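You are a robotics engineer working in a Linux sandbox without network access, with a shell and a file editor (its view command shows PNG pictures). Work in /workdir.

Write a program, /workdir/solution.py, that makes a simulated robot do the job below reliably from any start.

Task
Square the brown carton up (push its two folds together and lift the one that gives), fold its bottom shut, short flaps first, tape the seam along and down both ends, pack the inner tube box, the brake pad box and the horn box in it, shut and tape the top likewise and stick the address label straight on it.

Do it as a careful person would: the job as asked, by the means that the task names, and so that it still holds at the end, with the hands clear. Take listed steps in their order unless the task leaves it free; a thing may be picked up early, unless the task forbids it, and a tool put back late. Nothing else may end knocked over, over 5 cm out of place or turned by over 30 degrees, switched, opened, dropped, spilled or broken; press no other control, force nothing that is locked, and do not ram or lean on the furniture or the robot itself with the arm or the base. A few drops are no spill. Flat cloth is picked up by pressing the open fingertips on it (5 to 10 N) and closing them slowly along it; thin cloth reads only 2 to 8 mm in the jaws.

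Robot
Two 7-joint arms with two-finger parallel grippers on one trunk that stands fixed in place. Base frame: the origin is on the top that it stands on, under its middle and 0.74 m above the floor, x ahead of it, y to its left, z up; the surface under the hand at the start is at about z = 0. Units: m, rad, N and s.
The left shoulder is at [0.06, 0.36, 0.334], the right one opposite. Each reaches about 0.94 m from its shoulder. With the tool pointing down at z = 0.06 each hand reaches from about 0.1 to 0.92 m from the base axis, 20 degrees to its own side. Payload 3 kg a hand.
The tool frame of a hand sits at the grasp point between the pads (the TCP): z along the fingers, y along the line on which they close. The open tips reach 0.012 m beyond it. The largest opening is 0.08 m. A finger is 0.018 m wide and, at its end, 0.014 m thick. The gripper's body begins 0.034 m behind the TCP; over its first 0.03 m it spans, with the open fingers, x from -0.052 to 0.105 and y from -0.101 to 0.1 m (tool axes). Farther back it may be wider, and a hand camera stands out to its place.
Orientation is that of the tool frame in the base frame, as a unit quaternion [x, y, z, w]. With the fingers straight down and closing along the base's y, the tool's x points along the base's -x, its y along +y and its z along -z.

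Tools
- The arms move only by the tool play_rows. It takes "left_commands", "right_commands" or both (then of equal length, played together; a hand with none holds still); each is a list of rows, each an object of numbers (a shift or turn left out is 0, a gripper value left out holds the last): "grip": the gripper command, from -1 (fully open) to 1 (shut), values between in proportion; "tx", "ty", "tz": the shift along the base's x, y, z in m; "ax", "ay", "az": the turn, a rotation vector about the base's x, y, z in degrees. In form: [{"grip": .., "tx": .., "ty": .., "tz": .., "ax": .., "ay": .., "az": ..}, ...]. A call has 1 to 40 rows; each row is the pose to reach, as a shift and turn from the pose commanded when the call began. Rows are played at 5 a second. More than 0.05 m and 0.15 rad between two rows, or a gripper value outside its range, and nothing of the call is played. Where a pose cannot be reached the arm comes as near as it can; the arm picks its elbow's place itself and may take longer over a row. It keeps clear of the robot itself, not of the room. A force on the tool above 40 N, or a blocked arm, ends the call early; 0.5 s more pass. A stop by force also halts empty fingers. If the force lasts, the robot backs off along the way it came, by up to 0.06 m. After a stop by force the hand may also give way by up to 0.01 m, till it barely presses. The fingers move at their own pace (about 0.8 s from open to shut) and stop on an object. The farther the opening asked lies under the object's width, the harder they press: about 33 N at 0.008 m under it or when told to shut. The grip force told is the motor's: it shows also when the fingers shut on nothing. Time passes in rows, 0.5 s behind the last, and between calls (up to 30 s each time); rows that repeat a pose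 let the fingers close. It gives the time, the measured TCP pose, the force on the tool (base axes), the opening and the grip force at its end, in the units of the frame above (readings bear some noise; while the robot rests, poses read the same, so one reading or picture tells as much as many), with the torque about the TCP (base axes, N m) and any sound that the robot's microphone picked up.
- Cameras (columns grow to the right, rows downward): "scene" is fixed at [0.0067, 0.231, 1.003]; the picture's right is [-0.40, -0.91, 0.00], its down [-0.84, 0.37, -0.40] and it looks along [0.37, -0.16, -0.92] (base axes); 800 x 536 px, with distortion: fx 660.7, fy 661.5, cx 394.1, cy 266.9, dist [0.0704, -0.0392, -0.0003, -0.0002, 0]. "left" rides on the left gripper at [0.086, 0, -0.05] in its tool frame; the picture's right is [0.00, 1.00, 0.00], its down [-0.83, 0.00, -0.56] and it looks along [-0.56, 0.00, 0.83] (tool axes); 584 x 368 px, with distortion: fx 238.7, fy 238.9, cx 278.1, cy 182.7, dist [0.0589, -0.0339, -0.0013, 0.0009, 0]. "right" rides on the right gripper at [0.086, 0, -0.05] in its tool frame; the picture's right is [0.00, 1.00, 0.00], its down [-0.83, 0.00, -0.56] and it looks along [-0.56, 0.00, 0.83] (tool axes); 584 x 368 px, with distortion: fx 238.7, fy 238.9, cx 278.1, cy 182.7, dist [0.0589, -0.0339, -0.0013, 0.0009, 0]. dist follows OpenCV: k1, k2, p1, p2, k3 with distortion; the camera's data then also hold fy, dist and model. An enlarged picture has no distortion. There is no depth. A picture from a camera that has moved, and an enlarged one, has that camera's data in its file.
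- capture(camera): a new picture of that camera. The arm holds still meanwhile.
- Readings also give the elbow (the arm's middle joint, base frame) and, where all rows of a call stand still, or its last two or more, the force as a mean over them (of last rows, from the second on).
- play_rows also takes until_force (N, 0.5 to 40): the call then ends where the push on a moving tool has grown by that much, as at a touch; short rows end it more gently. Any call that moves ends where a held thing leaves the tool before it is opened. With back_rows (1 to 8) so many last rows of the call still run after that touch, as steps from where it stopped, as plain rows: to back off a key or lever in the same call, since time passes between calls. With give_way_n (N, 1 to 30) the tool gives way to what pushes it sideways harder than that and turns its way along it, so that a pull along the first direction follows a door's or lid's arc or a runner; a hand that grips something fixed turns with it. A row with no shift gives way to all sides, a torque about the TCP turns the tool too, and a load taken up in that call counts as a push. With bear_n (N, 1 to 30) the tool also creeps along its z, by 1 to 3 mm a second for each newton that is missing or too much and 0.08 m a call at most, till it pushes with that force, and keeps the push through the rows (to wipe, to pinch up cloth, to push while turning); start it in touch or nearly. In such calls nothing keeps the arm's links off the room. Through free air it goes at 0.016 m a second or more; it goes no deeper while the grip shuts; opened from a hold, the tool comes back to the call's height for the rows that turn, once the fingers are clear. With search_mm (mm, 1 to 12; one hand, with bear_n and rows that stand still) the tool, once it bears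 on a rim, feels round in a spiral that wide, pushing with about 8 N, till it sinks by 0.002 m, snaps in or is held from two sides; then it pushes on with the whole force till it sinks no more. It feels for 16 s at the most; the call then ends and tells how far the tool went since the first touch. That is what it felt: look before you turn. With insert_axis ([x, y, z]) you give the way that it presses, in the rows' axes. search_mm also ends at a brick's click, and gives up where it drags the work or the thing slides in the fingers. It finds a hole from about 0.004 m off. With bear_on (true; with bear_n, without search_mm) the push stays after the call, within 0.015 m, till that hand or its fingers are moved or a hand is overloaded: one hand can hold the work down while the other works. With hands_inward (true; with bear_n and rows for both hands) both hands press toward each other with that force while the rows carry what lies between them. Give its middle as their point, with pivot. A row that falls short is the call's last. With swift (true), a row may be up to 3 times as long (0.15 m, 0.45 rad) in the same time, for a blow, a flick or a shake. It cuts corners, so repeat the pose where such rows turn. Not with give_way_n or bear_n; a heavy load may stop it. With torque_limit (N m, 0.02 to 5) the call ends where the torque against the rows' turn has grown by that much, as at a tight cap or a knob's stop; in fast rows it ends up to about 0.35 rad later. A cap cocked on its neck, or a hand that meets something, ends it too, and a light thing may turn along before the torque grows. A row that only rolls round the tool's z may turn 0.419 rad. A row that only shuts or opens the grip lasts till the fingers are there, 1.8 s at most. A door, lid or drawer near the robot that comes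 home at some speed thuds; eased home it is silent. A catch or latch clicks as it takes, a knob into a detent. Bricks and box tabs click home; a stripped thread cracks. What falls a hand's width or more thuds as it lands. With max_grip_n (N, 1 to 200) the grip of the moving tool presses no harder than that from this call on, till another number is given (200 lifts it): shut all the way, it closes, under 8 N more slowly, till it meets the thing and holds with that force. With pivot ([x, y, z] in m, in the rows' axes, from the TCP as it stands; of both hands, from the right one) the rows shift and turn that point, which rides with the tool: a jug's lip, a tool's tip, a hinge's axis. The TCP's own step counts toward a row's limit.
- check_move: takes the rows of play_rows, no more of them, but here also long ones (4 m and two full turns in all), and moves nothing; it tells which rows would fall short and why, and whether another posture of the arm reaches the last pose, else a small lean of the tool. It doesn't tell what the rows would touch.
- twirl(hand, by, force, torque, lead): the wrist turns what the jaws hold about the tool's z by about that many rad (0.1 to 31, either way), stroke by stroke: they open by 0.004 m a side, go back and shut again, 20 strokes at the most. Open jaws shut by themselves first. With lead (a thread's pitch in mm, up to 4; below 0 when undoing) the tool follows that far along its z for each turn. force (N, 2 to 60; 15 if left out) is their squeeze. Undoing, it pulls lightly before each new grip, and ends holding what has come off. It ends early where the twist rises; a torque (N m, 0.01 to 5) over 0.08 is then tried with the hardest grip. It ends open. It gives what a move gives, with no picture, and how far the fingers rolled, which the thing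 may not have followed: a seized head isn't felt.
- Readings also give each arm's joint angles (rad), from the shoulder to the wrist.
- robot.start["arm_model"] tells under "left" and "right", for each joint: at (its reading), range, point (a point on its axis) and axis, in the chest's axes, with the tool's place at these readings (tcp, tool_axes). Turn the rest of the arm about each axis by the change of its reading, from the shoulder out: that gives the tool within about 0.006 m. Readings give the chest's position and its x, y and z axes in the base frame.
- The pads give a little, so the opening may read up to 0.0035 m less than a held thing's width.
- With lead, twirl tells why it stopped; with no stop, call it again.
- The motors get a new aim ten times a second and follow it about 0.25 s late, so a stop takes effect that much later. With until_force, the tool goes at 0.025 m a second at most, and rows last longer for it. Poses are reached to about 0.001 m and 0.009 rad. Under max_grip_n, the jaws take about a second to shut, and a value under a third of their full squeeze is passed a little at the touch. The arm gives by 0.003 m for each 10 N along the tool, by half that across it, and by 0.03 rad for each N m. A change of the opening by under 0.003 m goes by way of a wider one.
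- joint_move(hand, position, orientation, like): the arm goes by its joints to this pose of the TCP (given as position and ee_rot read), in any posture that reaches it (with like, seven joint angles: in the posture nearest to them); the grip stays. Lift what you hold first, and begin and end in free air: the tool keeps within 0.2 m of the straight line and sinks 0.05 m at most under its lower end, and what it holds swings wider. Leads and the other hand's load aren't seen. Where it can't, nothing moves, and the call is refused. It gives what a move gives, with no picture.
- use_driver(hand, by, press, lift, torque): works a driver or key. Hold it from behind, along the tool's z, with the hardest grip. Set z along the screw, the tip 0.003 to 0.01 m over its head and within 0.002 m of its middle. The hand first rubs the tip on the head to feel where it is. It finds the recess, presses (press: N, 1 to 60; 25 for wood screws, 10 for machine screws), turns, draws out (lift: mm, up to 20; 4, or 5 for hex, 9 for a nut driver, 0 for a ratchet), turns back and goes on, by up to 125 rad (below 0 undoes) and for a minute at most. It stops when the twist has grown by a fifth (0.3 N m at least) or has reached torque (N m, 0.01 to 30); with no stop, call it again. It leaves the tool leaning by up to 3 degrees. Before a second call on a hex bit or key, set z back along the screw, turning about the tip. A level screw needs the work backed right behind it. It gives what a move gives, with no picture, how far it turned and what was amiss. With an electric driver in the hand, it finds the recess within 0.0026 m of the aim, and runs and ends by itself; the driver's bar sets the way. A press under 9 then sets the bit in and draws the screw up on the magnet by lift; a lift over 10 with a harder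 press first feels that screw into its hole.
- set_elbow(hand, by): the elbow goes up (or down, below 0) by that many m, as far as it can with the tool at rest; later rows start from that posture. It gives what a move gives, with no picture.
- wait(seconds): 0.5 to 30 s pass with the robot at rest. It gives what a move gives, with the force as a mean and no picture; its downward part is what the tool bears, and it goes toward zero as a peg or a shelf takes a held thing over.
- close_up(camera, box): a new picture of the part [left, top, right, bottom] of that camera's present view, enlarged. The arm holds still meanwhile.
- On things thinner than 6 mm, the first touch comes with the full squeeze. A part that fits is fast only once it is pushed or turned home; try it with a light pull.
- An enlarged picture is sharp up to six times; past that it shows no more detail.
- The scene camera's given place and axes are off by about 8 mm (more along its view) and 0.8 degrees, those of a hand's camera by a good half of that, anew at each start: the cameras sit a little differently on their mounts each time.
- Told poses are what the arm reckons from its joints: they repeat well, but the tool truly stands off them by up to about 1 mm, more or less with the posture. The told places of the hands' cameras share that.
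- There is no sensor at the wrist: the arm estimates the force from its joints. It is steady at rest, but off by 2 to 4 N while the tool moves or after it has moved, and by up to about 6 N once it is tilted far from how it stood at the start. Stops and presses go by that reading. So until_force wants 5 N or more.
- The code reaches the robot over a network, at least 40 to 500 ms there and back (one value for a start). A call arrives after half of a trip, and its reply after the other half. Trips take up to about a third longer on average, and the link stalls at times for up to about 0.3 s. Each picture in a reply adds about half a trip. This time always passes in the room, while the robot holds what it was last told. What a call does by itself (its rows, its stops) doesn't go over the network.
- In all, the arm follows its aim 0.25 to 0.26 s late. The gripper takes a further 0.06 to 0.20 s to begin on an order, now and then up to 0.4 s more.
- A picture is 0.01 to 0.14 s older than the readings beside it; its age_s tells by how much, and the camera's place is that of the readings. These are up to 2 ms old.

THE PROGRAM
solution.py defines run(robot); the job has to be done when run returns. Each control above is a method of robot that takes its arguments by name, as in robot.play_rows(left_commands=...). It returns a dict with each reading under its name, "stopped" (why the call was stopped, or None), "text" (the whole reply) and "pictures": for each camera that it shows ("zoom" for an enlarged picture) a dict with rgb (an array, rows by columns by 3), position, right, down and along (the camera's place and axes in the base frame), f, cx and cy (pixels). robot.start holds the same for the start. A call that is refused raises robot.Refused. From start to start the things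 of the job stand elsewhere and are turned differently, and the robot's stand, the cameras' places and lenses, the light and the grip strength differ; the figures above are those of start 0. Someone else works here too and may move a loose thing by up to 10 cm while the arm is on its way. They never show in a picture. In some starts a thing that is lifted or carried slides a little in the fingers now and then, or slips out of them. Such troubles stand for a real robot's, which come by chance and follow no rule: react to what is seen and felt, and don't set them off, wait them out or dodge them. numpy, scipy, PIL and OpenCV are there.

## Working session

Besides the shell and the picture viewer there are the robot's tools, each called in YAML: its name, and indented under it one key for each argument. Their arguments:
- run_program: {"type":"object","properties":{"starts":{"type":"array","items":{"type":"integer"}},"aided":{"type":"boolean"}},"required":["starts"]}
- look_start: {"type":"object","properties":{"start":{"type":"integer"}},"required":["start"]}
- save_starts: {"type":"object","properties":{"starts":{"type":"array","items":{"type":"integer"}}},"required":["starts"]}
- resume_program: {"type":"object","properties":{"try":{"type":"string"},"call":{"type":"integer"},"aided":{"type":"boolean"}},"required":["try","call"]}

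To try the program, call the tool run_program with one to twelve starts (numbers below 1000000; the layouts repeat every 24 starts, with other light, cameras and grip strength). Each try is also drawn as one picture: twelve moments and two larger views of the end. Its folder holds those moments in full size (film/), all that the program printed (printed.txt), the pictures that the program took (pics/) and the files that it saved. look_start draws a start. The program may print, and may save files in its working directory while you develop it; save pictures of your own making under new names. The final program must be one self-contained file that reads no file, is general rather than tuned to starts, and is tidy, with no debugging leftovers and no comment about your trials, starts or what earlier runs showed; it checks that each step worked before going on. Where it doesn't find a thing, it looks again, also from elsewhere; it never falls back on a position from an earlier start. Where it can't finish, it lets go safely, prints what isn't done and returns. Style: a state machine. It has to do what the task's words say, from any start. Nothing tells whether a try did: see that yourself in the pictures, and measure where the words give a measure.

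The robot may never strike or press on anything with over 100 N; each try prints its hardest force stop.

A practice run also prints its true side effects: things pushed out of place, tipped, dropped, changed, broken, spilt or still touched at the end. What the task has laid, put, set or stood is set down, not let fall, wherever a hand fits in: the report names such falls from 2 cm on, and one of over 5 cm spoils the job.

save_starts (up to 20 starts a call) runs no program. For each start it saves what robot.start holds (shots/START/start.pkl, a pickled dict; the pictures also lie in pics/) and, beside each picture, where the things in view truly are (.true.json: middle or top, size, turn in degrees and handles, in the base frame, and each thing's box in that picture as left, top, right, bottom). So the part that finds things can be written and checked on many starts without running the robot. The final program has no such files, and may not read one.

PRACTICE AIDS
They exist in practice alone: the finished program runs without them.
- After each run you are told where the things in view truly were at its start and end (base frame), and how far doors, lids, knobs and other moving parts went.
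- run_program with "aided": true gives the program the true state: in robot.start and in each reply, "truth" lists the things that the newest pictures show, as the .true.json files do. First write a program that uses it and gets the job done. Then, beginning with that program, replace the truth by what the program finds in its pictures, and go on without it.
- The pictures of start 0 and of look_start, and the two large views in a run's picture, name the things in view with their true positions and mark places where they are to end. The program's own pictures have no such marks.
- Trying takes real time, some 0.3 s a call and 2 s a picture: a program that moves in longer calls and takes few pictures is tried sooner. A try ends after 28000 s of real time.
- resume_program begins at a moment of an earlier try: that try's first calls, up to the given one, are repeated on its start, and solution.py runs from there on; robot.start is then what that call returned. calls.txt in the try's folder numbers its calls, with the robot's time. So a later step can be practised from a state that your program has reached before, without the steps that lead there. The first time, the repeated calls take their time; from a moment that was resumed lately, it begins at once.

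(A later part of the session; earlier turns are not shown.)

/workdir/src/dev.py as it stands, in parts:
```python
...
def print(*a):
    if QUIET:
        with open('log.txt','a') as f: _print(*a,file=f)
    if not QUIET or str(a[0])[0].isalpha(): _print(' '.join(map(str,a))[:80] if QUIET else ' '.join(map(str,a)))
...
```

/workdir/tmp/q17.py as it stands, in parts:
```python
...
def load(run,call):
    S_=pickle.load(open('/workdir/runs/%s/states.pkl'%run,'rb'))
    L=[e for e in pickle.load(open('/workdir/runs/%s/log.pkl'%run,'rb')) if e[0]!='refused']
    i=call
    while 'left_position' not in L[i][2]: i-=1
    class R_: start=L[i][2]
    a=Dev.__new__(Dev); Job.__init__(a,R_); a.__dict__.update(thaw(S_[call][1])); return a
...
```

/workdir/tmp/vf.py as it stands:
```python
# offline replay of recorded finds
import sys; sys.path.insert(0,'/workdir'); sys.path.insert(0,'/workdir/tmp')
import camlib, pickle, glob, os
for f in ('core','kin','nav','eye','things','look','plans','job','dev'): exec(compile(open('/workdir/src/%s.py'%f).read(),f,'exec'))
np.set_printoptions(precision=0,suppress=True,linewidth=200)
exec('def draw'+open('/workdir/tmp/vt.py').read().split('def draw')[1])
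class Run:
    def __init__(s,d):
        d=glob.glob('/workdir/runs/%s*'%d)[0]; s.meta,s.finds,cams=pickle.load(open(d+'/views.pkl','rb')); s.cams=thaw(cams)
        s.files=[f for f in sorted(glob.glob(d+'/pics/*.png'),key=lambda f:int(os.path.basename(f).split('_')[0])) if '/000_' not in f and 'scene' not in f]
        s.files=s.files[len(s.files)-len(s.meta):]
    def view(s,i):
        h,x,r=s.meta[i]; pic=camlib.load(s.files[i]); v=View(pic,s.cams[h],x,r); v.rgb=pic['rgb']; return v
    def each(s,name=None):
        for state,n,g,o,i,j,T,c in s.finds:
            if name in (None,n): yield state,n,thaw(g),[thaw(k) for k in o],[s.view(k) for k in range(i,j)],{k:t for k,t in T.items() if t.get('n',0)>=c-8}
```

```bash
cd /workdir && cat src/things.py; cat tmp/lr.py; tail -32 runs/065_start5/log.txt | cut -c1-220
```

```text
# The carton: half its outer length, height and width, its flaps' length, and how far out and up they are hinged.
HALF = vec(0.119, 0.053, 0.084)
FLAP, CARD = 0.0815, 0.004
HINGE = {"short": (0.117, 0.047), "long": (0.082, 0.051)}
FLAT = 2.0
# The carton's axes as it lies at first, stands on its top, lies on its back and stands on its bottom.
LYING, INVERTED, ON_BACK, UPRIGHT = (turn(Z, rad(-90)) @ turn(X, rad(a)) for a in (0, -90, 0, 90))


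class Carton(Thing):
    """The carton: its middle, its axes (along, toward its top, across), the angle in its corners and those of its flaps.

    flaps[end][side] is 0 in line with the wall and 90 shut; end 0 is the bottom, and the sides face +x, +z, -x and -z.
    """

    def __init__(self, p, R, corner=90.0, flaps=np.zeros((2, 4))):
        self.corner, self.flaps = corner, np.array(flaps, float)
        slant = vec(math.cos(rad(corner)), 0, math.sin(rad(corner)))
        parts = []
        for side, sign in enumerate((1, 1, -1, -1)):
            middle, along, half = (0.08 * sign * slant, X, 0.115) if side % 2 else (0.115 * sign * X, slant, 0.08)
            out = np.cross(along, Y) * sign * (1 if side % 2 else -1)
            height = HINGE["long" if side % 2 else "short"][1]
            wall = cuboid((-half - 0.001, 0, -height), (half + 0.001, CARD, height))
            parts.append(middle + wall @ np.array([along, out, Y]))
            for up, angle in zip((-Y, Y), np.radians(self.flaps[:, side])):
                way = up * math.cos(angle) - out * math.sin(angle)
                plate = cuboid((0.002 - half, -CARD / 2, 0), (half - 0.002, CARD / 2, FLAP))
                parts.append(middle + out * CARD / 2 + up * height + plate @ np.array([along, np.cross(along, way), way]))
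        super().__init__(parts, "brown", None, p, R)
        self.p[2] -= self.corners()[:, 2].min()
        self.end, self.standing = int(self.R[2, 1] > 0), abs(self.R[2, 1]) > 0.5
        self.slack = vec(0.05, 0.05, 0.5, 0.1 if corner < 4 else 3, *[8 if self.standing else 0.5] * 4)

    def varied(self, change):
        flaps = self.flaps.copy()
        flaps[self.end] += change[4:]
        return Carton(self.p + vec(*change[:2], 0), turn(Z, change[2]) @ self.R, self.corner + change[3], flaps)

    @property
    def along(self):
        """The way of the seam, toward the robot's right."""
        return self.R[:, 0]

    @property
    def across(self):
        """The level way across the seam, away from the robot."""
        return np.cross(Z, self.along)

    def top(self, along=0.0, across=0.0, over=0.0):
        return self.p + along * self.along + across * self.across + (HALF[1] + over) * Z

    def hinge(self, kind, out):
        return self.p + out * HINGE[kind][0] + Z * HINGE[kind][1]

    def pair(self, kind):
        return self.flaps[self.end, int(kind == "long")::2]

    def folded(self, **angles):
        """The carton with its upper short or long flaps at these angles."""
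        flaps = self.flaps.copy()
        for kind, angle in angles.items():
            flaps[self.end, int(kind == "long")::2] = angle
        return Carton(self.p, self.R, self.corner, flaps)

    def body(self):
        """Its walls as a block, short of their rim."""
        return Block(self.p - 0.02 * Z, self.R, 2 * HALF)

    def resting(self, p, R, lift=0.0):
        """The carton at p and turned to R, with its lowest corner this high over the table."""
        new = Carton(p, R, self.corner, self.flaps)
        new.p[2] += lift
        return new

    def aligned(self, p):
        """The carton at p, square to the robot."""
        return self.resting(p, turn(Z, -self.yaw - math.pi / 2) @ self.R)

    def rolled(self, way, angle):
        """The carton tipped by angle degrees toward way, over its lowest edge on that side."""
        block = self.block()
        edge = block.p * (1, 1, 0) + way * (np.abs(way @ block.R) @ block.size / 2)
        R = turn(np.cross(Z, way), rad(angle))
        return self.placed(edge + R @ (self.p - edge), R @ self.R)

    def mishaps(self):
        if self.standing or self.corner > 78:
            return [self.resting(self.p, turn(self.along, rad(angle)) @ self.R) for angle in (90, -90)]
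        return [Carton(self.p, self.R, corner) for corner in (FLAT, 20, 45, 65, 86)]

    def between(self, goal, count, lift=0.0):
        """Stages from here to goal, both included, with the lowest corner this high over the table."""
        stages = [Pose(self.p, self.R).toward(Pose(goal.p, goal.R), t) for t in np.linspace(0, 1, count)]
        return [self.resting(stage.p, stage.R, lift) for stage in stages]


def disc(x, y, radius, z):
    angles = np.arange(12) * math.pi / 6
    return np.column_stack([x + radius * np.cos(angles), y + radius * np.sin(angles), np.full(12, z)])


def solid(low, high):
    return Block((vec(*low) + high) / 2, np.eye(3), vec(*high) - low)


class Box(Thing):
    def __init__(self, size, colour):
        super().__init__([cuboid(-vec(*size) / 2, vec(*size) / 2)], colour, "not table", Z * size[2] / 2)
        self.size = size

    def mishaps(self):
        long, middle, short = sorted(self.size, reverse=True)
        boxes = [Box(size, self.colour) for size in ((long, middle, short), (long, short, middle), (middle, short, long))]
        return [box.placed((*self.p[:2], box.p[2]), self.R) for box in boxes]


BOXES = {"inner tube box": Box((0.105, 0.052, 0.05), "green"), "brake pad box": Box((0.07, 0.046, 0.03), "red"),
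         "horn box": Box((0.075, 0.055, 0.045), "blue")}

# The tape gun lies on its side; its frame sits in the roller, with x along the handle. Its hub and handle are red.
GUN = Thing([disc(-0.103, 0.06, 0.038, 0.025), cuboid((-0.293, 0.023, -0.015), (-0.168, 0.0438, 0.015))], "red",
            p=0.029 * Z)
GUN.solids = {"gun roll": solid((-0.156, 0.007, -0.029), (-0.05, 0.113, 0.025)),
              "gun head": solid((-0.06, -0.012, -0.029), (0.013, 0.05, 0.029)),
              "gun handle": solid((-0.295, 0.02, -0.029), (-0.15, 0.047, 0.016))}

# The label's near end (-y) overhangs its feeder.
LABEL = Thing([cuboid((-0.038, -0.057, 0), (0.038, 0.057, 0.0002))], "white", p=0.0755 * Z)
LABEL.solids = {"feeder": solid((-0.06, -0.036, -0.0755), (0.06, 0.085, 0)),
                "label": solid((-0.04, -0.058, -0.004), (0.04, -0.036, 0))}

# The leaflet leans back; the lower part of its face is enough to place it.
LEAFLET = Thing([np.array([(x, -0.095 + 0.608 * z, z) for x in (a, a + 0.042) for z in (0, 0.06)])
                 for a in np.arange(-0.21, 0.2, 0.042)], "white", "not table")
LEAFLET.beside = [(x, -0.11, 0) for x in np.linspace(-0.2, 0.2, 30)] + [(x, -0.08, 0.025) for x in (-0.23, 0.23)] * 6
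LEAFLET.solids = {"leaflet": Block((0, 0.03, 0.102), turn(X, rad(58.7)), (0.43, 0.31, 0.1))}
# usage: lr.py RUN base a b hand [rows]  -> calls a..b (numbers as in calls.txt), carton truth
import pickle,sys,numpy as np
sys.path.insert(0,'/workdir'); import solution as S
np.set_printoptions(precision=0,suppress=True,linewidth=200)
L=[e for e in pickle.load(open('/workdir/runs/%s/log.pkl'%sys.argv[1],'rb')) if e[0]!='refused']; base=int(sys.argv[2]); hs=sys.argv[5].split(',')
T={}
for i,(n,k,r) in enumerate(L):
    for t in r.get('truth',[]): T[t['name']]=t
    if not int(sys.argv[3])<=i+base<=int(sys.argv[4]) or n in ('capture','close_up'): continue
    s='%d %s'%(i+base,n[:5])
    for h in hs:
        R=S.Rot.from_quat(r[h+'_ee_rot']).as_matrix()
        s+=' %s%s z%s F%s w%.1f'%(h[0],np.array(r[h+'_position'])*1e3,R[:,2]*100,np.array(r[h+'_wrist_force']),r[h+'_width']*1e3)
    f=S.fit_carton({t['name']:t for t in r.get('truth',[])})
    if f: s+=' C%s %.1f %s'%(f[0]*1e3,np.degrees(np.arctan2(f[1][1,0],f[1][0,0]))+90,f[3][int(f[1][2,1]>0)])
    for nm in sys.argv[6:]:
        s+=' '.join(' %s%s y%s t%s'%(nm,np.array(t['centre'])*1e3,t.get('yaw'),t.get('tilt')) for t in r.get('truth',[]) if nm in t['name'])
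    print(' '.join((s+' '+str(r.get('heard',''))+' '+str(r['stopped'] or '')[:80]).replace('.]',']').replace('. ',' ').split()))
218 fold_short: [#2 25] (271,0,-0 a88 m0.85) err(-0.3,-0.0,0.8,-0.1 a0) fl[ 77 -61 75 -61]/[ 72 -60 73 -60]
237 fold_long: [#0 25] [#0 25] (269,1,2 a88 m0.00) err(0.1,-0.7,1.1,-0.3 a0) fl[90 90 90 90]/[90 90 90 90]
266 tape: gun err(-0.9,-0.6,-0) m0.91 [#0 16] r-gun w22.0 hw20.9(x0.7 z-0.1 a-0.1) hw20.8(x1.2 z-0.0 a-0.1) [#0 25] hw20.9(x1.5 z0.2 a0.1) [#1 25] put[ 29. -46.]
316 check_tape: (270,3,2 a88 m0.00) err(0.9,0.0,0.8,0.0 a0) fl[90 90 90 90]/[90 90 90 90]
335 lay_down: [#19 8 apart 190 arms 117 |l joints 11@22/24 |r leaflet 8@2/24] (311,-0,0 a88 m0.94) err(0.2,-0.3,0.4,0.1 a0)
360 stand_up: [#0 25] (262,-0,-0 a88 m0.95) err(0.1,-0.3,0.4,0.1 a-0) [#0 25] (275,1,-0 a88 m0.89) err(1.2,0.2,0.7,0.1 a-0) fl[1 0 2 4]/[-0 0 0 1]
406 spread_long: [#5 8 apart 25 arms 19 |l pole 9@9/14 |r self 29@0/14 at leaflet 3] (269,1,-1 a88 m0.91) err(-0.5,0.1,0.7,-0.1 a0) fl[ 1 -64 1 -60]/[ -0 -61 0 -59]
433 spread_short: [#2 22] (276,-5,-1 a88 m0.92) err(0.5,0.1,0.7,0.2 a0) fl[-71 -61 -67 -59]/[-70 -60 -67 -59]
454 pack: inner err(-0.8,1.4,0) m0.67 [#2 15] l-inne w51.2 [#0 25] put[28.  5.] (276,-6,-1 a88 m0.93) err(0.8,-0.1,0.7,0.1 a-0) fl[-70 -61 -67 -59]/[-70 -60 -67 -59]
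493 pack: brake err(0.7,-1.8,-0) m0.72 [#3 6 |r gun head 73@4/5 at gun head 2] r-brak w45.6 [#0 25] put[28. -1.] (276,-5,-1 a88 m0.93) err(0.6,-0.4,0.7,-0.0 a-0) fl[-70 -61 -67 -59]/[-70 -60 -67 -59]
535 pack: horn  err(-0.0,0.4,0) m0.52 [#0 15] l-horn w54.8 [#0 25] put[27. -6.] (276,-5,-1 a88 m0.93) err(0.6,-0.2,0.7,-0.0 a-0) fl[-70 -61 -67 -59]/[-70 -60 -67 -59]
572 fold_short: [#8 16] (276,-5,-1 a88 m0.92) err(-0.2,0.3,0.7,0.0 a0) fl[ 60 -62 60 -60]/[ 65 -60 67 -59]
593 fold_long: [#0 25] (251,0,-0 a88 m0.94) err(-0.4,-0.2,0.7,0.0 a0) fl[ 63 -63 63 -60]/[ 65 -60 67 -59] [#0 25] [#0 5 |l pole 5@2/19] (252,-0,0 a88 m0.00) err(1.1,-0.7,0.7,0.0 a-0) fl[90 90 90 90]/[90 90 90 90]
655 tape: gun err(-1.3,-0.7,-0) m0.89 [#0 18] r-gun w22.0 hw20.9(x1.3 z-0.0 a-0.1) hw20.9(x1.2 z-0.1 a-0.1) [#0 7 |r leaflet 7@28/41] hw20.6(x1.1 z0.2 a-0.0)
tape: the left arm finds no way
 (252,0,0 a88 m0.00) err(1.0,0.2,0.8,-0.1 a-0) fl[90 90 90 90]/[90 90 90 90] put[ 29. -46.]
719 fold_long: [#0 25] (274,0,0 a88 m0.00) err(1.1,0.0,0.7,0.0 a0) fl[90 90 90 90]/[90 90 90 90] [#0 25] (251,-0,-0 a88 m0.00) err(0.9,-0.2,0.7,-0.0 a0) fl[90 90 90 90]/[90 90 90 90] [#0 25] [#0 5 |l pole 5@2/19] (251,-0
791 tape: gun err(-1.1,-0.3,1) m0.89 [#0 18] r-gun w22.0 hw21.0(x1.1 z-0.1 a0.2) hw20.9(x1.4 z0.3 a0.5) [#0 9 |r leaflet 9@28/41] hw20.6(x1.4 z-0.3 a0.2)
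tape: the left arm finds no way
 (250,0,-0 a88 m0.00) err(0.5,0.3,0.8,-0.1 a-0) fl[90 90 90 90]/[90 90 90 90] put[ 29. -46.]
844 fold_long: [#0 25] (274,-0,0 a88 m0.00) err(0.8,-0.0,0.7,0.0 a0) fl[90 90 90 90]/[90 90 90 90] [#0 25] (251,0,-0 a88 m0.00) err(0.8,0.0,0.7,-0.1 a0) fl[90 90 90 90]/[90 90 90 90] [#0 25] [#0 5 |l pole 5@2/19] (251,-1
917 tape: gun err(-1.6,-0.7,1) m0.90 [#0 18] r-gun w22.0 hw20.9(x1.8 z0.1 a-0.2) hw20.9(x1.9 z0.4 a-0.1) [#0 9 |r leaflet 9@28/41] hw20.7(x1.2 z0.5 a0.4)
tape: the left arm finds no way
 (251,0,-0 a87 m0.00) err(0.5,0.4,0.8,-0.1 a-0) fl[90 90 90 90]/[90 90 90 90] put[ 29. -46.]
971 fold_long: [#0 25] (274,0,0 a88 m0.00) err(1.0,0.1,0.7,0.1 a0) fl[90 90 90 90]/[90 90 90 90] [#0 25] (250,-0,0 a88 m0.00) err(0.8,-0.2,0.7,0.0 a0) fl[90 90 90 90]/[90 90 90 90] [#0 25] [#0 5 |l pole 5@2/19] (251,-0,0
1043 tape: gun err(-1.1,-1.1,-0) m0.90 [#0 18] r-gun w22.0 hw21.0(x1.6 z0.2 a0.0) hw20.9(x1.3 z0.4 a0.5) [#0 9 |r leaflet 9@28/41] hw20.7(x1.5 z0.6 a0.4) [#1 25] put[ 29. -28.]
1100 check_tape: (250,-0,0 a88 m0.00) err(0.8,-0.5,0.8,0.0 a0) fl[90 90 90 90]/[90 90 90 90]
1114 label: label err(0.5,-0.1,0) m0.88 [#0 15] [#2 10 apart 16 arms 17 |l joints 10@0/18 |r joints 18@14/18] stuck m0.82 err[1. 1. 2.] true(-2,41,-1 y90 t0)
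1150 press_label: [#0 25] stuck m0.86 err[1. 1. 2.] true(-2,41,-1 y90 t0) (250,-2,-0 a88 m0.00) err(0.7,0.0,0.8,0.1 a0) fl[90 90 90 90]/[90 90 90 90]
1172 put_back: gun err(-1.2,-0.1,1) m0.91 [#32 15] (290,36,-0 a88 m0.00) err(1.1,0.3,0.8,0.1 a-0) fl[90 90 90 90]/[90 90 90 90] [#0 18] l-gun w22.0 hw20.7(x1.3 z0.2 a-0.2) hw20.7(x1.5 z0.6 a-0.6) put[ 21. -23.]
1220 put_back: gun err(-1.0,-0.6,1) m0.90
1229 finish:
```

```bash
cd /workdir && cat src/kin.py; cat src/dev.py | head -160
```

```text
# Arm geometry. Joint readings are mapped onto the usual link frames of the arm.
SHOULDER = {"left": vec(0.06, 0.36, 0.334), "right": vec(0.06, -0.36, 0.334)}
UPPER, FORE, CRANK, WRIST, HAND = 0.316, 0.384, 0.0825, 0.088, 0.2072
JOINT_LO = vec(-2.862, -1.728, -2.862, 0.105, -2.862, -0.2, -3.648)
JOINT_HI = vec(2.862, 1.728, 2.862, 3.037, 2.862, 3.124, 2.077)
PARKED = vec(-0.42, -0.3, 0, 2.18, 0, 1.26, -0.42)
MIRROR, FLIP = np.diag([1.0, -1.0, 1.0]), np.diag([-1.0, 1.0, -1.0])


def _rot(axis, q):
    c, s = np.cos(q), np.sin(q)
    R = np.zeros(np.shape(q) + (3, 3))
    i, j = (axis + 1) % 3, (axis + 2) % 3
    R[..., axis, axis] = 1
    R[..., i, i], R[..., i, j], R[..., j, i], R[..., j, j] = c, -s, s, c
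    return R


def links(q):
    """Origin and axes of the right arm's seven links and of its tool, from the shoulder, for q (..., 7)."""
    o = np.zeros(q.shape[:-1] + (3,))
    R1 = _rot(2, q[..., 0])
    R2 = R1 @ _rot(1, q[..., 1])
    R3 = R2 @ _rot(2, q[..., 2])
    elbow = R3 @ vec(CRANK, 0, UPPER)
    R4 = R3 @ _rot(1, q[..., 3])
    wrist = elbow + R4 @ vec(-CRANK, 0, FORE)
    R5 = R4 @ _rot(2, q[..., 4])
    R6 = R5 @ _rot(1, q[..., 5] - math.pi)
    flange = wrist + R6 @ vec(WRIST, 0, 0)
    R7 = R6 @ _rot(2, -q[..., 6]) @ FLIP
    return [(o, R1), (o, R2), (o, R3), (elbow, R4), (wrist, R5), (wrist, R6), (flange + R7[..., 2] * HAND, R7)]


def as_right(hand, pose):
    """A tool pose from the shoulder; the left arm's is mirrored so that one model serves both."""
    p, R = pose.p - SHOULDER[hand], pose.R
    return (MIRROR @ p, MIRROR @ R @ MIRROR) if hand == "left" else (p, R)


def forward(hand, q):
    p, R = links(np.asarray(q, float))[-1]
    if hand == "left":
        p, R = MIRROR @ p, MIRROR @ R @ MIRROR
    return Pose(p + SHOULDER[hand], R)


def follow(hand, q, poses):
    """The joints (len(poses), n, 7) along a tool path from n start postures, moving the joints least."""
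    out = []
    for pose in poses:
        p, R = as_right(hand, pose)
        for _ in range(3):
            L = links(q)
            tcp, axes = L[-1]
            spin = np.stack([M[..., k] for (_, M), k in zip(L, (2, 1, 2, 1, 2, 1, 2))], -2)
            arms = tcp[:, None] - np.stack([o for o, _ in L], -2)
            J = np.concatenate([np.cross(spin, arms), spin], -1)
            error = np.concatenate([p - tcp, 0.5 * np.cross(axes, R[None], axis=1).sum(-1)], -1)
            step = np.linalg.solve(J.swapaxes(1, 2) @ J + 1e-5 * np.eye(6), error[..., None])
            q = q + np.clip((J @ step)[..., 0], -0.4, 0.4)
        lost = np.linalg.norm(links(q)[-1][0] - p, axis=-1) > 0.002
        q = np.where(lost[:, None], JOINT_HI + 1, q)
        out.append(q)
    return np.array(out)


def postures(hand, pose, spacing=0.04):
    """The joint solutions (n, 7) for a tool pose, sampled along the last joint."""
    p, R = as_right(hand, pose)
    q7 = np.arange(JOINT_LO[6], JOINT_HI[6], spacing)
    R6 = R @ FLIP @ _rot(2, q7)
    wrist = p - HAND * R[:, 2] - WRIST * R6[..., 0]
    la, lb = math.hypot(CRANK, UPPER), math.hypot(CRANK, FORE)
    out = []
    with np.errstate(invalid="ignore"):
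        q4 = math.atan2(CRANK, UPPER) + math.atan2(CRANK, FORE) + np.arccos(
            (np.sum(wrist ** 2, -1) - la ** 2 - lb ** 2) / (2 * la * lb))
        v4 = _rot(1, -q4) @ vec(CRANK, 0, UPPER) + vec(-CRANK, 0, FORE)
        v6 = np.einsum("nij,ni->nj", R6, wrist)
        mid, half = np.arctan2(-v6[:, 0], v6[:, 2]), np.arccos(v4[:, 2] / np.hypot(v6[:, 0], v6[:, 2]))
        for b in (mid + half, mid - half):
            w = np.einsum("nij,nj->ni", _rot(1, b), v6)
            q5 = np.arctan2(0, v4[:, 0]) - np.arctan2(w[:, 1], w[:, 0])
            R3 = R6 @ _rot(1, -b) @ _rot(2, -q5) @ _rot(1, -q4)
            for s in (1, -1):
                q = np.stack([np.arctan2(s * R3[:, 1, 2], s * R3[:, 0, 2]), s * np.arccos(np.clip(R3[:, 2, 2], -1, 1)),
                              np.arctan2(s * R3[:, 2, 1], -s * R3[:, 2, 0]), q4, q5, b + math.pi, q7], -1)
                out.append(JOINT_LO + (q - JOINT_LO) % (2 * math.pi))
    out = np.concatenate(out)
    return out[np.all(out <= JOINT_HI, -1)]


# Balls (x, y, z, radius) that cover the links; keyed by the link's number, -1 is the base and 6 the hand.
BALLS = {
    -1: [(-0.085, 0, -0.28, 0.088), (-0.025, 0, -0.3, 0.1), (0, 0, -0.25, 0.074), (0, 0, -0.19, 0.086)],
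    0: [(0, 0, -0.11, 0.07), (0, 0.068, 0, 0.07), (0, -0.068, 0, 0.07)],
    2: [(0, 0, 0.09, 0.07), (0, 0, 0.16, 0.062), (0, 0, 0.22, 0.062), (0.04, 0, 0.28, 0.07),
        (CRANK, 0.055, UPPER, 0.06), (CRANK, -0.055, UPPER, 0.06)],
    3: [(-0.05, 0, 0.04, 0.068), (-CRANK, 0, 0.11, 0.06), (-CRANK, 0, 0.17, 0.058)],
    4: [(0, 0.05, -0.16, 0.04), (0, 0.075, -0.11, 0.038), (0, 0.08, -0.06, 0.04), (0, 0.07, 0, 0.055)],
    5: [(0, 0, 0, 0.052), (0.045, 0, 0, 0.05), (WRIST, 0, 0.04, 0.047), (WRIST, 0, -0.02, 0.047),
        (WRIST, 0, -0.07, 0.047)],
    6: [(0, y, z, 0.025) for y in (-0.082, -0.04, 0, 0.04, 0.082) for z in (-0.055, -0.09)]
    + [(0.092, 0, -0.067, 0.025), (0.055, 0, -0.085, 0.012), (-0.04, 0, -0.064, 0.024),
       (-0.06, 0.06, -0.125, 0.022), (-0.06, -0.06, -0.125, 0.022)],
}
FINGER_BALLS = [(0, y, 0, 0.014) for y in (-0.047, 0, 0.047)]
POLE = np.array([(0.018 - 0.2 * z, 0, z, 0.022) for z in np.arange(0.09, 1.0, 0.035)]
                + [(x, 0, 0.06, 0.045) for x in (-0.05, 0, 0.05)])

# The circle (x, y, radius), from the right shoulder, in which the robot does not put that elbow.
BEHIND = vec(-0.36, 0.17, 0.235)


def balls(hand, q, load=()):
    """Centres (..., n, 3), radii and link numbers of an arm's balls; those of a load count as link 7."""
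    L, centres, radii, owner = links(q), [], [], []
    for k, group in list(BALLS.items()) + ([(7, load)] if len(load) else []):
        b = np.array(group, float)
        if hand == "left" and k == 7:
            b[:, 1] *= -1
        o, R = L[min(k, 6)] if k >= 0 else (L[0][0], np.eye(3))
        centres.append(o[..., None, :] + b[:, :3] @ R.swapaxes(-1, -2))
        radii.append(b[:, 3])
        owner.append(np.full(len(b), k))
    centres = np.concatenate(centres, -2)
    if hand == "left":
        centres = centres @ MIRROR
    return centres + SHOULDER[hand], np.concatenate(radii), np.concatenate(owner)


def ball_gap(a, ra, b, rb):
    square = (a * a).sum(-1)[..., None] + (b * b).sum(-1)[..., None, :] - 2 * a @ b.swapaxes(-1, -2)
    return (np.sqrt(np.maximum(square, 0)) - ra[:, None] - rb).min((-1, -2))


class Block:
    """A box in the room: its middle, its axes and its size."""

    def __init__(self, p, R, size):
        self.p, self.R, self.size = np.array(p, float), np.array(R, float), np.array(size, float)

    def at(self, *local):
        return self.p + self.R @ vec(*local)

    def distance(self, points):
        d = np.abs((points - self.p) @ self.R) - self.size / 2
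        return np.linalg.norm(np.maximum(d, 0), axis=-1) + np.minimum(d.max(-1), 0)


def _skin(lo, hi, spacing=0.02):
    grid = np.stack(np.meshgrid(*[np.linspace(a, b, 2 + int((b - a) / spacing)) for a, b in zip(lo, hi)]), -1)
    grid = grid.reshape(-1, 3)
    return grid[((grid == lo) | (grid == hi)).any(1)]


HAND_PARTS = np.array([((-0.02, -0.103, -0.112), (0.02, 0.103, -0.034)),
                       ((-0.052, -0.018, -0.083), (-0.02, 0.018, -0.045)),
                       ((0.075, -0.018, -0.085), (0.11, 0.018, -0.05))])
HAND_SKIN = np.concatenate([_skin(lo, hi) for lo, hi in HAND_PARTS])
FINGER_SKIN = _skin((-0.009, 0, -0.03), (0.009, 0.014, 0.012))


def hand_room(poses, blocks, touching=()):
    """The room between the hand and the things along a path; the fingers may touch the things named."""
    body = np.array([q.p + HAND_SKIN @ q.R.T for q in poses])
    fingers = []
    for q in poses:
        finger = FINGER_SKIN + Y * (0.04 if q.grip is None else 0.02 * (1 - q.grip))
        fingers.append(q.p + np.concatenate([finger, finger @ MIRROR]) @ q.R.T)
    whole = np.concatenate([body, fingers], 1)
    room = {"hand at table": body[..., 2].min()}
    for name, block in blocks.items():
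        room["hand at " + name] = block.distance(body if name in touching else whole).min()
    return room


def hands_apart(plan):
    """The least room between the two hands' bodies at the waypoints of a plan."""
    if len(plan) < 2:
        return 1.0
    points = np.array([(a.p + HAND_SKIN @ a.R.T - b.p) @ b.R for a, b in zip(*plan.values())])
    return min(Block((lo + hi) / 2, np.eye(3), hi - lo).distance(points).min() for lo, hi in HAND_PARTS)


def clearances(hand, q, blocks, others=None, load=(), free=False):
    """How much room (m) postures q (..., 7) leave, by kind; a joint's distance to its stop counts at 0.2 m/rad."""
    c, r, k = balls(hand, q, load)

    def pair(one, two):
        return ball_gap(c[..., one, :], r[one], c[..., two, :], r[two])

    moving, arm = k > 0, (k > 0) & (k < 6)
    room = {"joints": 0.2 * np.minimum(q - JOINT_LO, JOINT_HI - q).min(-1),
            "self": np.minimum(np.minimum(pair(k >= 4, k <= 0), pair(k >= 6, (k == 2) | (k == 3))) - 0.01,
                               pair(k >= 6, k == 4) + 0.015),
            "pole": ball_gap(c[..., moving, :], r[moving], POLE[:, :3], POLE[:, 3]),
            "behind": np.linalg.norm(links(q)[3][0][..., :2] - BEHIND[:2], axis=-1) - BEHIND[2],
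            "table": (c[..., arm, 2] - r[arm]).min(-1) - 0.02,
            "wall": (0.74 - c[..., 0] - r).min(-1)}
    coarse = moving if free else arm
    for name, block in blocks.items():
        room[name] = (block.distance(c[..., coarse, :]) - r[coarse]).min(-1)
    if others is not None:
        room["other arm"] = ball_gap(c[..., moving, :], r[moving], *others) - 0.01
    return room


def least(room):
    return np.min(list(room.values()), 0)


def stride(a, b, step=0.04, spin=0.13):
    """How many steps lie between two poses."""
    return max(np.linalg.norm(a.p - b.p) / step, np.linalg.norm(rotvec(b.R @ a.R.T)) / spin)


def dense(plan, step=0.04, spin=0.13):
    """Tool paths cut into short steps, the same number for both hands."""
    out = {h: [ways[0]] for h, ways in plan.items()}
    for i in range(1, max(map(len, plan.values()))):
        legs = {h: (out[h][-1], ways[min(i, len(ways) - 1)]) for h, ways in plan.items()}
        n = max(1, math.ceil(max(stride(a, b, step, spin) for a, b in legs.values()) - 1e-6))
        for h, (a, b) in legs.items():
            out[h] += [a.toward(b, (k + 1) / n) for k in range(n)]
    return out


def arms_apart(left, right, loads):
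    """The room between the arms in these postures; what is left between the hands themselves does not count."""
    (a, ra, ka), (b, rb, kb) = balls("left", left, loads["left"]), balls("right", right, loads["right"])
    return np.minimum(ball_gap(a[..., (ka > 0) & (ka != 6), :], ra[(ka > 0) & (ka != 6)], b, rb),
                      ball_gap(a[..., ka == 6, :], ra[ka == 6], b[..., kb != 6, :], rb[kb != 6])) - 0.01


# ---- development only ----
import sys, pickle as _pk, traceback as _tb, base64 as _b64, zlib as _zl, time as _time, os as _os
np.set_printoptions(precision=0, suppress=True, linewidth=200)
RESUME=None; STOP=None; LOUD=(); QUIET=False
_print=print
def print(*a):
    if QUIET:
        with open('log.txt','a') as f: _print(*a,file=f)
    if not QUIET or str(a[0])[0].isalpha(): _print(' '.join(map(str,a))[:80] if QUIET else ' '.join(map(str,a)))
class Logged:
    def __init__(s,robot):
        s._r=robot; s.start=robot.start; s.Refused=robot.Refused; s.dry=getattr(type(robot),'dry_',False); s.n=0
        s.log=[('start',{},{k:v for k,v in robot.start.items() if k!='pictures'})]; s.T={t['name']:t for t in robot.start.get('truth',[])}
    def __getattr__(s,n):
        def call(**k):
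            try: r=getattr(s._r,n)(**k)
            except s.Refused as e:
                ('no way there' in str(e) or print('  REFUSED',n,k.get('hand',''),str(e)[:70])); s.log.append(('refused',k,{})); raise
            s.n+=1; s.log.append((n,k,{q:v for q,v in r.items() if q!='pictures'}))
            for t in r.get('truth',[]): s.T[t['name']]=dict(t,n=s.n)
            return r
        return call
def fit_carton(T):
    T={n[13:]:t for n,t in T.items() if n.startswith('brown carton')}
    al=[T[n]['now'] if n!='back wall' else 180-T[n]['now'] for n in ('left wall','right wall','back wall') if n in T]
    al=rad(np.mean(al)) if al else rad(88); d=vec(math.cos(al),0,math.sin(al)); o=vec(-d[2],0,d[0])
    W={'front':vec(0,0,0),'left':vec(-.115,0,.002)+.08*d+.002*o,'right':vec(.115,0,.002)+.08*d-.002*o,'back':vec(0,0,.004)+.16*d}
    A,B=[],[]; F=np.full((2,4),np.nan)
    for w,p in W.items():
        n='' if w=='front' else w+' wall'
        if n in T: A.append(p); B.append(T[n]['centre'])
        for e,s in (('top',1),('bottom',-1)):
            n='%s %s flap'%(w,e)
            if n in T: A.append(p+Y*s*(.051 if w in ('front','back') else .047)); B.append(T[n]['pivot']); F[int(s>0),('right','back','left','front').index(w)]=T[n]['now']
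    A,B=np.array(A),np.array(B)
    if len(A)<3 or np.linalg.matrix_rank(A-A.mean(0),1e-3)<2: return None
    R=Rot.align_vectors(B-B.mean(0),A-A.mean(0))[0].as_matrix()
    return B.mean(0)-R@A.mean(0)+R@(vec(0,0,.002)+.08*d),R,math.degrees(al),F
def why(a,total,index,plan,tracks,touching=(),instead=None,**k):
    blocks={n:b for n,b in {**a.blocks,**(instead or {})}.items() if b is not None}
    s='#%d %.0f'%(index,1e3*total)
    if total>=.0149: return s
    s+=(' apart %.0f arms %.0f'%(1e3*hands_apart(plan),1e3*arms_apart(tracks['left'],tracks['right'],a.load).min()) if len(plan)>1 else '')
    for hand,Q in tracks.items():
        room=clearances(hand,Q,blocks,None if len(plan)>1 or 'shared' in k else a.others(hand) if other(hand) in a.busy else balls(other(hand),PARKED,FINGER_BALLS)[:2],a.load[hand])
        n=min(room,key=lambda n:room[n].min()); hr=hand_room(dense(plan)[hand],blocks,touching); h=min(hr,key=hr.get)
        s+=' |%s %s %.0f@%d/%d'%(hand[0],n,1e3*room[n].min(),room[n].argmin(),len(Q))+(' %s %.0f'%(h[5:],1e3*hr[h]) if hr[h]<.006 else '')
    return s
TRUE={'gun':'red tape gun','label':'address label','stuck label':'address label','leaflet':'carton leaflet'}
VIEWS=[]; FINDS=[]; _vi=View.__init__
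def _vrec(s,picture,camera,centres,radii):
    _vi(s,picture,camera,centres,radii); VIEWS.append((camera,np.float32(centres),np.float32(radii)))
View.__init__=_vrec
class Dev(Job):
    line=''; state=''
    def say(s,t): s.line+=' '+t
    def flush(s):
        if s.line: print(s.line)
        s.line=''
    def choose(s,options,*a,**k):
        r=Job.choose(s,options,*a,**k)
        if sys._getframe(1).f_code.co_name=='approach': s.say('['+(why(s,r[0],options.index(r[1]),*r[1:],**k) if r[1] else 'no plan')+']')
        return r
    def playable(s,*a):
        r=Job.playable(s,*a); r or s.say('UNPLAYABLE '+str(s.robot.log[-1][2].get('text'))[:160]); return r
    def release(s,hand,grip):
        s.say('put%s'%(s.aim[hand].p[:2]*100)); Job.release(s,hand,grip)
    def grasp(s,hand,name,*k):
        s.say(hand[0]+'-'+name[:4]); Job.grasp(s,hand,name,*k); s.robot.dry or s.say('w%.1f'%(1e3*s.width(hand)))
    def cdesc(s,c):
        t='(%.0f,%.0f,%.0f a%.0f m%.2f)'%(*c.p[:2]*1e3,math.degrees(c.yaw)+90,c.corner,c.match)
        f=fit_carton({n:t for n,t in s.robot.T.items() if t.get('n',0)>=s.robot.n-8}) if not s.robot.dry else None
        if f:
            t+=' err(%.1f,%.1f,%.1f,%.1f a%.0f)'%(*(c.p-f[0])*1e3,math.degrees(rotvec(c.R@f[1].T)[2]),c.corner-f[2])
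            if abs(c.R[2,1])>.5: t+=' fl%s/%s'%(c.flaps[c.end],f[3][c.end])
        elif abs(c.R[2,1])>.5 and not s.robot.dry: t+=' fl%s'%c.flaps[c.end]
        return ' '.join(t.replace('.]',']').replace('. ',' ').split())
    def find(s,name,hands=HANDS,others=()):
        if s.robot.dry: s.views_of(name,hands); return s.things[name]
        i=len(VIEWS); rec=[s.state,name,freeze(s.things[name]),[freeze(o) for o in others],i]; FINDS.append(rec)
        try: t=Job.find(s,name,hands,others)
        finally: rec+=[len(VIEWS),dict(s.robot.T),s.robot.n]
        q=s.robot.T.get(TRUE.get(name,name))
        if name=='carton': s.say(s.cdesc(t))
        elif q: s.say('%s err(%.1f,%.1f,%.0f) m%.2f'%(name[:5],*1e3*(((t.at(-.1415,.0505,0) if name=='gun' else t.p)-q['centre'])@t.R)[:2],(math.degrees(t.yaw)-q['yaw']+90)%180-90,t.match))
        else: s.say('%s m%.2f'%(name[:5],t.match))
        return t
    def handle_width(s,hand):
        if s.robot.dry: return .0215
        w=Job.handle_width(s,hand)
        q=s.robot.T['red tape gun']; p=s.pose(hand); G=p.R@GRIP.R.T; o=p.p-G@GRIP.p; c=(q['centre']-o)@G; h=(q['handles'][0]-o)@G
        s.say('hw%.1f(x%.1f z%.1f a%.1f)'%(1e3*w,1e3*(c[0]+.1415),500*(c[2]+h[2]),math.degrees((h[2]-c[2])/.093))); return w
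    def start_tape(s,grip,give):
        if not s.robot.dry: return Job.start_tape(s,grip,give)
        legs=tape_legs(s.carton,grip); s.go(right=sum([legs[k] for k in ('come','stick','climb','round','press','start')],[]),step=.008)
    def taped(s,hand): return s.robot.dry or Job.taped(s,hand)
    def in_carton(s,name): return s.robot.dry or Job.in_carton(s,name)
    def find_stuck(s,guess):
        if s.robot.dry: return guess
        t=Job.find_stuck(s,guess); q=s.robot.T['address label']; c=s.carton
        s.say('stuck m%.2f err%s true(%.0f,%.0f,%.0f y%.0f t%s)'%(t.match,1e3*(t.p-q['centre']),*1e3*(q['centre']-c.top())@np.array([c.along,c.across,Z]).T,q['yaw']-math.degrees(c.yaw),q.get('tilt'))); return t
    def picture(s,hand): return None if s.robot.dry else Job.picture(s,hand)
    def confirm(s,name,hands):
        if not s.robot.dry: Job.confirm(s,name,hands)
    def survey_table(s):
        if not s.robot.dry: Job.survey_table(s); return s.say('ends%s'%(100*np.array(s.ends)))
        s.tour(SURVEY); s.blocks={}; T=s.robot.T
        for n,(m,*_) in SEARCH.items():
            q=T[TRUE.get(n,'brown carton' if n=='carton' else n)]; R=turn(Z,rad(q['yaw'])); p=vec(*q['centre'][:2],m.p[2])+R@{'carton':vec(.08,0,0),'gun':vec(.1415,-.0505,0)}.get(n,0*X); s.note(n,m.placed(p,R))
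        e=max(s.things['leaflet'].p[1]+.58,max(s.things[n].p[1] for n in [*BOXES,'label'])+.08); s.ends=[e-1.2,e]
    def go(s,**how):
        if s.robot.dry: s.robot._r.job=s
        try: Job.go(s,**how)
        finally:
            if s.state in LOUD and not s.robot.dry:
                t=' '.join('%s%s'%(h[0],s.force(h)) for h in HANDS if h in how); f=fit_carton({t['name']:t for t in s.reply.get('truth',[])})
                if f: t+=' c%s %.0f a%.0f %s'%(f[0]*1e3,math.degrees(math.atan2(f[1][1,0],f[1][0,0]))+90,f[2],f[3][int(f[1][2,1]>0)] if abs(f[1][2,1])>.5 else '')
                s.say('\n    '+' '.join(t.replace('.]',']').replace('. ',' ').split())+' '+str(s.reply.get('heard',''))[:20])
    def step(s,state):
        s.flush(); s.state=state; s.line='%d %s:'%(s.robot.n+s.base,state)
        if state==STOP: s.flush(); return 'done'
        if not s.robot.dry:
            keep={k:v for k,v in s.__dict__.items() if k in ('things','blocks','load','busy','held','holding','ends','stuck','gun_home','to_pack','handle_seen','cameras','aim','bare_map')}
            s.saved[s.robot.n+s.base]=(state,freeze(keep))
        try: return Job.step(s,state)
        except Exception as e: s.last=str(e); raise
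        finally: s.flush()
    def recover(s):
        if s.robot.dry or ONCE and 'have moved' not in s.last and 'slipped' not in s.last and 'left the tool' not in s.last: raise RuntimeError('no recovery')
        Job.recover(s)
ONCE=False
def freeze(o):
    if isinstance(o,dict): return {k:freeze(v) for k,v in o.items()}
    if isinstance(o,(Thing,Block,Pose,Camera)): return ('@',type(o).__name__,freeze(o.__dict__))
    return copy.deepcopy(o)
def thaw(o):
    if isinstance(o,dict): return {k:thaw(v) for k,v in o.items()}
    if isinstance(o,tuple) and len(o)==3 and isinstance(o[0],str) and o[0]=='@':
        n=globals()[o[1]].__new__(globals()[o[1]]); n.__dict__.update(thaw(o[2]))
        if o[1]=='Carton': n.standing=abs(n.R[2,1])>.5
        return n
    return o
def run(robot):
    if 'truth' not in robot.start: return Job(robot).run()
    L=Logged(robot); a=Dev(L); a.saved={}; a.base=0; state='survey'
    if RESUME:
        a.base,state,keep=_pk.loads(_zl.decompress(_b64.b64decode(RESUME))); a.__dict__.update(thaw(keep)); a.sync()
    try: a.run(state)
    except Exception as e:
        a.flush(); f=_tb.extract_tb(e.__traceback__); print('CRASH',repr(e),[(x.name,x.lineno) for x in f[-4:]] if 'no recovery' not in str(e) else '')
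    finally:
        a.flush(); QUIET and _print('END',a.state,L.n,a.reply.get('clock'))
        if not L.dry: _pk.dump(L.log,open('log.pkl','wb')); _pk.dump(a.saved,open('states.pkl','wb')); _pk.dump(([([h for h in HANDS if a.cameras[h] is c][0],x,r) for c,x,r in VIEWS],FINDS,freeze(a.cameras)),open('views.pkl','wb'))
```

```bash
cd /workdir && python3 tmp/lr.py 065_start5 0 668 700 left,right | cut -c1-230; sed -n 675,700p runs/065_start5/calls.txt | cut -c1-200
```

```text
668 play_ l[250 -59 119] z[ 50 29 -82] F[-0 0 11] w80.0 r[ 293 -461 31] z[-21 2 -98] F[-1 -1 -0] w80.0 C[251 1 52] 0.4 [90 90 90 90]
669 play_ l[250 -59 119] z[ 50 29 -82] F[ 0 0 11] w80.0 r[ 293 -461 31] z[-21 3 -98] F[-1 -1 -1] w22.0 C[251 1 52] 0.4 [90 90 90 90]
670 wait l[250 -59 119] z[ 50 29 -82] F[ 0 0 11] w80.0 r[ 293 -461 31] z[-21 3 -98] F[ 0 -1 -0] w22.0 C[251 1 52] 0.4 [90 90 90 90]
672 play_ l[251 -59 119] z[ 50 29 -82] F[ 0 0 11] w80.0 r[ 293 -461 60] z[-22 3 -98] F[-0 -1 -5] w22.0 C[251 1 52] 0.4 [90 90 90 90]
673 play_ l[251 -59 119] z[ 50 29 -82] F[ 0 0 11] w80.0 r[ 343 -461 192] z[-21 3 -98] F[-0 -2 -5] w22.0 C[251 1 52] 0.4 [90 90 90 90]
674 wait l[251 -59 119] z[ 50 29 -82] F[ 0 1 11] w80.0 r[ 343 -461 191] z[-21 3 -98] F[ 0 -2 -5] w22.0 C[251 1 52] 0.4 [90 90 90 90]
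676 joint l[251 -59 119] z[ 50 29 -82] F[-1 1 12] w80.0 r[ 528 -485 282] z[-14 61 -78] F[-0 -1 -5] w22.0 C[251 1 52] 0.4 [90 90 90 90]
677 joint l[251 -59 119] z[ 50 29 -82] F[-1 -0 11] w80.0 r[ 528 -175 489] z[-40 57 -72] F[-1 -1 -5] w22.0 C[251 1 52] 0.4 [90 90 90 90]
678 joint l[251 -59 119] z[ 50 29 -82] F[-0 -0 11] w80.0 r[434 54 391] z[-65 74 16] F[-1 -0 -3] w22.0 C[251 1 52] 0.4 [90 90 90 90]
679 joint l[251 -59 119] z[ 50 29 -82] F[ 2 -3 12] w80.0 r[253 188 343] z[-98 -1 21] F[-0 -1 -3] w22.0 C[251 1 52] 0.4 [90 90 90 90]
675 1410.6 s capture
676 1414.1 s joint_move
677 1416.2 s joint_move
678 1418.3 s joint_move
679 1420.0 s joint_move
680 1420.1 s check_move
681 1421.2 s wait
682 1421.4 s capture
683 1424.1 s play_rows
684 1426.5 s play_rows
685 1430.0 s play_rows
686 1431.9 s play_rows
687 1433.3 s play_rows
688 1434.9 s play_rows
689 1441.6 s play_rows
690 1449.2 s play_rows
691 1456.8 s play_rows
692 1459.6 s joint_move
693 1461.7 s joint_move
694 1463.1 s joint_move
695 1464.6 s joint_move
696 1465.7 s play_rows
697 1466.5 s play_rows
698 1468.2 s play_rows
699 1469.7 s joint_move
700 1471.5 s joint_moveTraceback (most recent call last):
  File "/workdir/tmp/lr.py", line 12, in <module>
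    R=S.Rot.from_quat(r[h+'_ee_rot']).as_matrix()
                      ~^^^^^^^^^^^^^
KeyError: 'left_ee_rot'
```

```bash
cd /workdir && sed -i "s/or n in ('capture','close_up')/or n in ('capture','close_up','check_move')/" tmp/lr.py && python3 tmp/lr.py 065_start5 0 683 700 left,right | cut -c1-200; cat tmp/q17.py; python3 - <<'E'
import pickle,numpy as np
np.set_printoptions(precision=2,suppress=True,linewidth=200)
L=pickle.load(open('/workdir/runs/065_start5/log.pkl','rb'))
n=-1
for e in L:
    if e[0]!='refused': n+=1
    if 688<=n<=699: print(n,e[0],e[1].get('hand'),np.array(e[1].get('like',[])),np.array(e[2].get('left_joint angles',[])),np.array(e[2].get('right_joint angles',[])))
E
```

```text
683 play_ l[251 -59 119] z[ 50 28 -82] F[ 2 -3 12] w80.0 r[253 150 238] z[-98 -5 22] F[-2 -1 -2] w22.0 C[251 1 52] 0.4 [90 90 90 90]
684 play_ l[251 -59 119] z[ 50 29 -82] F[ 1 -2 12] w80.0 r[253 125 239] z[-97 -5 22] F[-1 3 -3] w22.0 C[251 1 52] 0.4 [90 90 90 90] rip
685 play_ l[251 -59 119] z[ 50 28 -82] F[ 1 -2 11] w80.0 r[253 147 299] z[-97 -0 22] F[-1 -1 -4] w22.0 C[251 0 52] 0.4 [90 90 90 90] rip
686 play_ l[251 -59 119] z[ 50 29 -82] F[ 1 -2 10] w80.0 r[252 147 293] z[-98 -0 22] F[ 0 1 13] w22.0 C[251 0 52] 0.4 [90 90 90 90] rip
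687 play_ l[251 -59 119] z[ 50 29 -82] F[ 1 -2 11] w80.0 r[253 121 293] z[-98 0 22] F[-1 0 12] w22.0 C[251 0 52] 0.4 [90 90 90 90] rip
688 play_ l[250 -58 206] z[ 50 29 -82] F[-1 -2 -2] w80.0 r[253 121 293] z[-98 0 22] F[-2 0 12] w22.0 C[251 0 52] 0.4 [90 90 90 90]
689 play_ l[250 -58 235] z[ 49 29 -82] F[ 0 -0 -2] w80.0 r[253 121 293] z[-98 0 22] F[-1 1 12] w22.0 C[251 0 52] 0.4 [90 90 90 90] rip
690 play_ l[250 -59 265] z[ 50 29 -82] F[ 1 -3 -1] w80.0 r[253 120 293] z[-98 0 22] F[-1 1 12] w22.0 C[251 0 52] 0.4 [90 90 90 90]
691 play_ l[250 -58 282] z[ 50 29 -82] F[ 1 -2 -2] w80.0 r[253 120 292] z[-98 0 22] F[-1 1 12] w22.0 C[251 0 52] 0.4 [90 90 90 90]
692 joint l[203 -93 312] z[ 43 29 -86] F[-0 -2 -1] w80.0 r[253 120 292] z[-98 0 22] F[-1 0 11] w22.0 C[251 0 52] 0.4 [90 90 90 90]
693 joint l[ 0 -115 370] z[-41 25 -88] F[ 1 -3 -2] w80.0 r[253 120 292] z[-98 0 22] F[-2 -0 11] w22.0 C[251 0 52] 0.4 [90 90 90 90]
694 joint l[ -75 -260 530] z[-51 -25 -82] F[ 0 -2 -1] w80.0 r[253 120 292] z[-98 0 22] F[-1 -0 11] w22.0 C[251 0 52] 0.4 [90 90 90 90]
695 joint l[ 79 -283 707] z[ -8 -77 -64] F[ 0 1 -1] w80.0 r[253 120 292] z[-98 0 22] F[-1 -0 12] w22.0 C[251 0 52] 0.4 [90 90 90 90]
696 play_ l[ 79 -284 737] z[ -8 -77 -64] F[-0 0 -2] w80.0 r[253 120 292] z[-98 0 22] F[-2 0 11] w22.0 C[251 0 52] 0.4 [90 90 90 90]
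697 play_ l[ 79 -284 737] z[ -8 -77 -64] F[-0 0 -2] w80.0 r[253 120 292] z[-98 0 22] F[-2 0 11] w22.0 C[251 0 52] 0.4 [90 90 90 90]
698 play_ l[ 79 -284 737] z[ -8 -77 -64] F[-0 0 -2] w80.0 r[253 119 384] z[-98 -0 22] F[-1 -1 -4] w22.0 C[251 0 52] 0.4 [90 90 90 90] snap
699 joint l[ 79 -284 737] z[ -8 -77 -64] F[ 0 -1 -2] w80.0 r[312 -12 480] z[-96 -10 -25] F[-1 -0 -4] w22.0 C[251 0 52] 0.5 [90 90 90 90]
700 joint l[ 79 -284 737] z[ -8 -77 -64] F[ 2 -0 -2] w80.0 r[ 478 -234 408] z[-55 30 -78] F[-1 -1 -3] w22.0 C[251 0 52] 0.5 [90 nan nan 90]
from vf import *
def load(run,call):
    S_=pickle.load(open('/workdir/runs/%s/states.pkl'%run,'rb'))
    L=[e for e in pickle.load(open('/workdir/runs/%s/log.pkl'%run,'rb')) if e[0]!='refused']
    i=call
    while 'left_position' not in L[i][2]: i-=1
    class R_: start=L[i][2]
    a=Dev.__new__(Dev); Job.__init__(a,R_); a.__dict__.update(thaw(S_[call][1])); return a
if __name__=='__main__':
  T0=copy.deepcopy(TAPING)
  for run,call in (('061_start6',253),('061_start11',259),('061_start15',215)):
    a=load(run,call); a.forget('gun'); print(run,a.carton.p*1e3,a.things['leaflet'].p*1e3)
    for gx,a0,a1 in ((-.187,95,28),(-.175,95,28),(-.175,78,28),(-.175,78,18),(-.175,78,10),(-.175,72,4)):
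        GRIP.p[0]=gx
        for k in T0: TAPING[k]=[tuple(s[:2])+({95:a0,28:a1,30:a1+3,34:(34+a1)/2+3}.get(s[2],s[2]),)+tuple(s[3:]) for s in T0[k]]
        out=[]
        for sunk in (0,.55):
            c=a.carton; g=Pose(GRIP.p,turn(Y,-sunk)@GRIP.R); a.load['right']=gun_load(g); ops=[{'right':tape_path(c,g)}]; k=dict(shared=10,instead={'carton':c.body()})
            r=Job.choose(a,ops,enough=.04,**k); out.append('%.0f '%(1e3*r[0])+(why(a,0,0,*r[1:],**k)[4:] if r[1] else ''))
        print(gx,a0,a1,out)
688 play_rows None [] [ 0.02  0.18  1.33  2.37 -0.85  1.14 -0.72] [0.61 0.69 0.24 1.71 1.05 2.16 0.79]
689 play_rows None [] [-0.04 -0.09  1.37  2.38 -0.58  1.04 -0.94] [0.61 0.69 0.24 1.71 1.05 2.16 0.8 ]
690 play_rows None [] [ 0.08 -0.23  1.24  2.37 -0.44  1.04 -1.07] [0.61 0.69 0.24 1.71 1.05 2.16 0.8 ]
691 play_rows None [] [ 0.13 -0.27  1.18  2.36 -0.39  1.07 -1.13] [0.61 0.69 0.24 1.71 1.05 2.16 0.8 ]
692 joint_move left [ 0.12 -0.23  1.27  2.21 -0.3   1.22 -1.13] [ 0.15 -0.2   1.24  2.21 -0.33  1.23 -1.11] [0.61 0.69 0.24 1.71 1.05 2.16 0.8 ]
693 joint_move left [ 0.43 -0.16  1.05  2.04  0.52  1.52 -0.51] [ 0.42 -0.16  1.05  2.04  0.52  1.52 -0.52] [0.61 0.69 0.24 1.71 1.05 2.16 0.8 ]
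694 joint_move left [ 0.45  0.1   1.26  1.67  0.44  1.13 -0.73] [ 0.47  0.1   1.24  1.66  0.44  1.13 -0.73] [0.6  0.69 0.24 1.71 1.05 2.16 0.8 ]
694 refused left [ 0.26 -0.48  0.81  1.45  0.45  0.55 -1.56] [] []
695 joint_move left [ 0.37 -0.19  1.02  1.56  0.44  0.84 -1.14] [ 0.34 -0.2   1.04  1.56  0.46  0.84 -1.15] [0.61 0.69 0.24 1.71 1.05 2.16 0.8 ]
695 refused left [ 0.26 -0.48  0.81  1.45  0.45  0.55 -1.56] [] []
696 play_rows None [] [ 0.31 -0.13  1.1   1.44  0.35  0.91 -1.08] [0.6  0.69 0.24 1.71 1.05 2.16 0.8 ]
697 play_rows None [] [ 0.31 -0.13  1.1   1.44  0.35  0.91 -1.08] [0.6  0.69 0.24 1.71 1.05 2.16 0.8 ]
698 play_rows None [] [ 0.31 -0.13  1.1   1.44  0.35  0.91 -1.08] [0.56 0.53 0.28 1.73 1.15 2.22 0.93]
699 joint_move right [0.48 0.21 0.15 1.66 0.75 2.38 0.79] [ 0.31 -0.13  1.1   1.44  0.35  0.91 -1.08] [0.43 0.21 0.2  1.66 0.75 2.38 0.8 ]
699 refused right [-0.42 -0.3   0.    2.18  0.    1.26 -0.42] [] []
```

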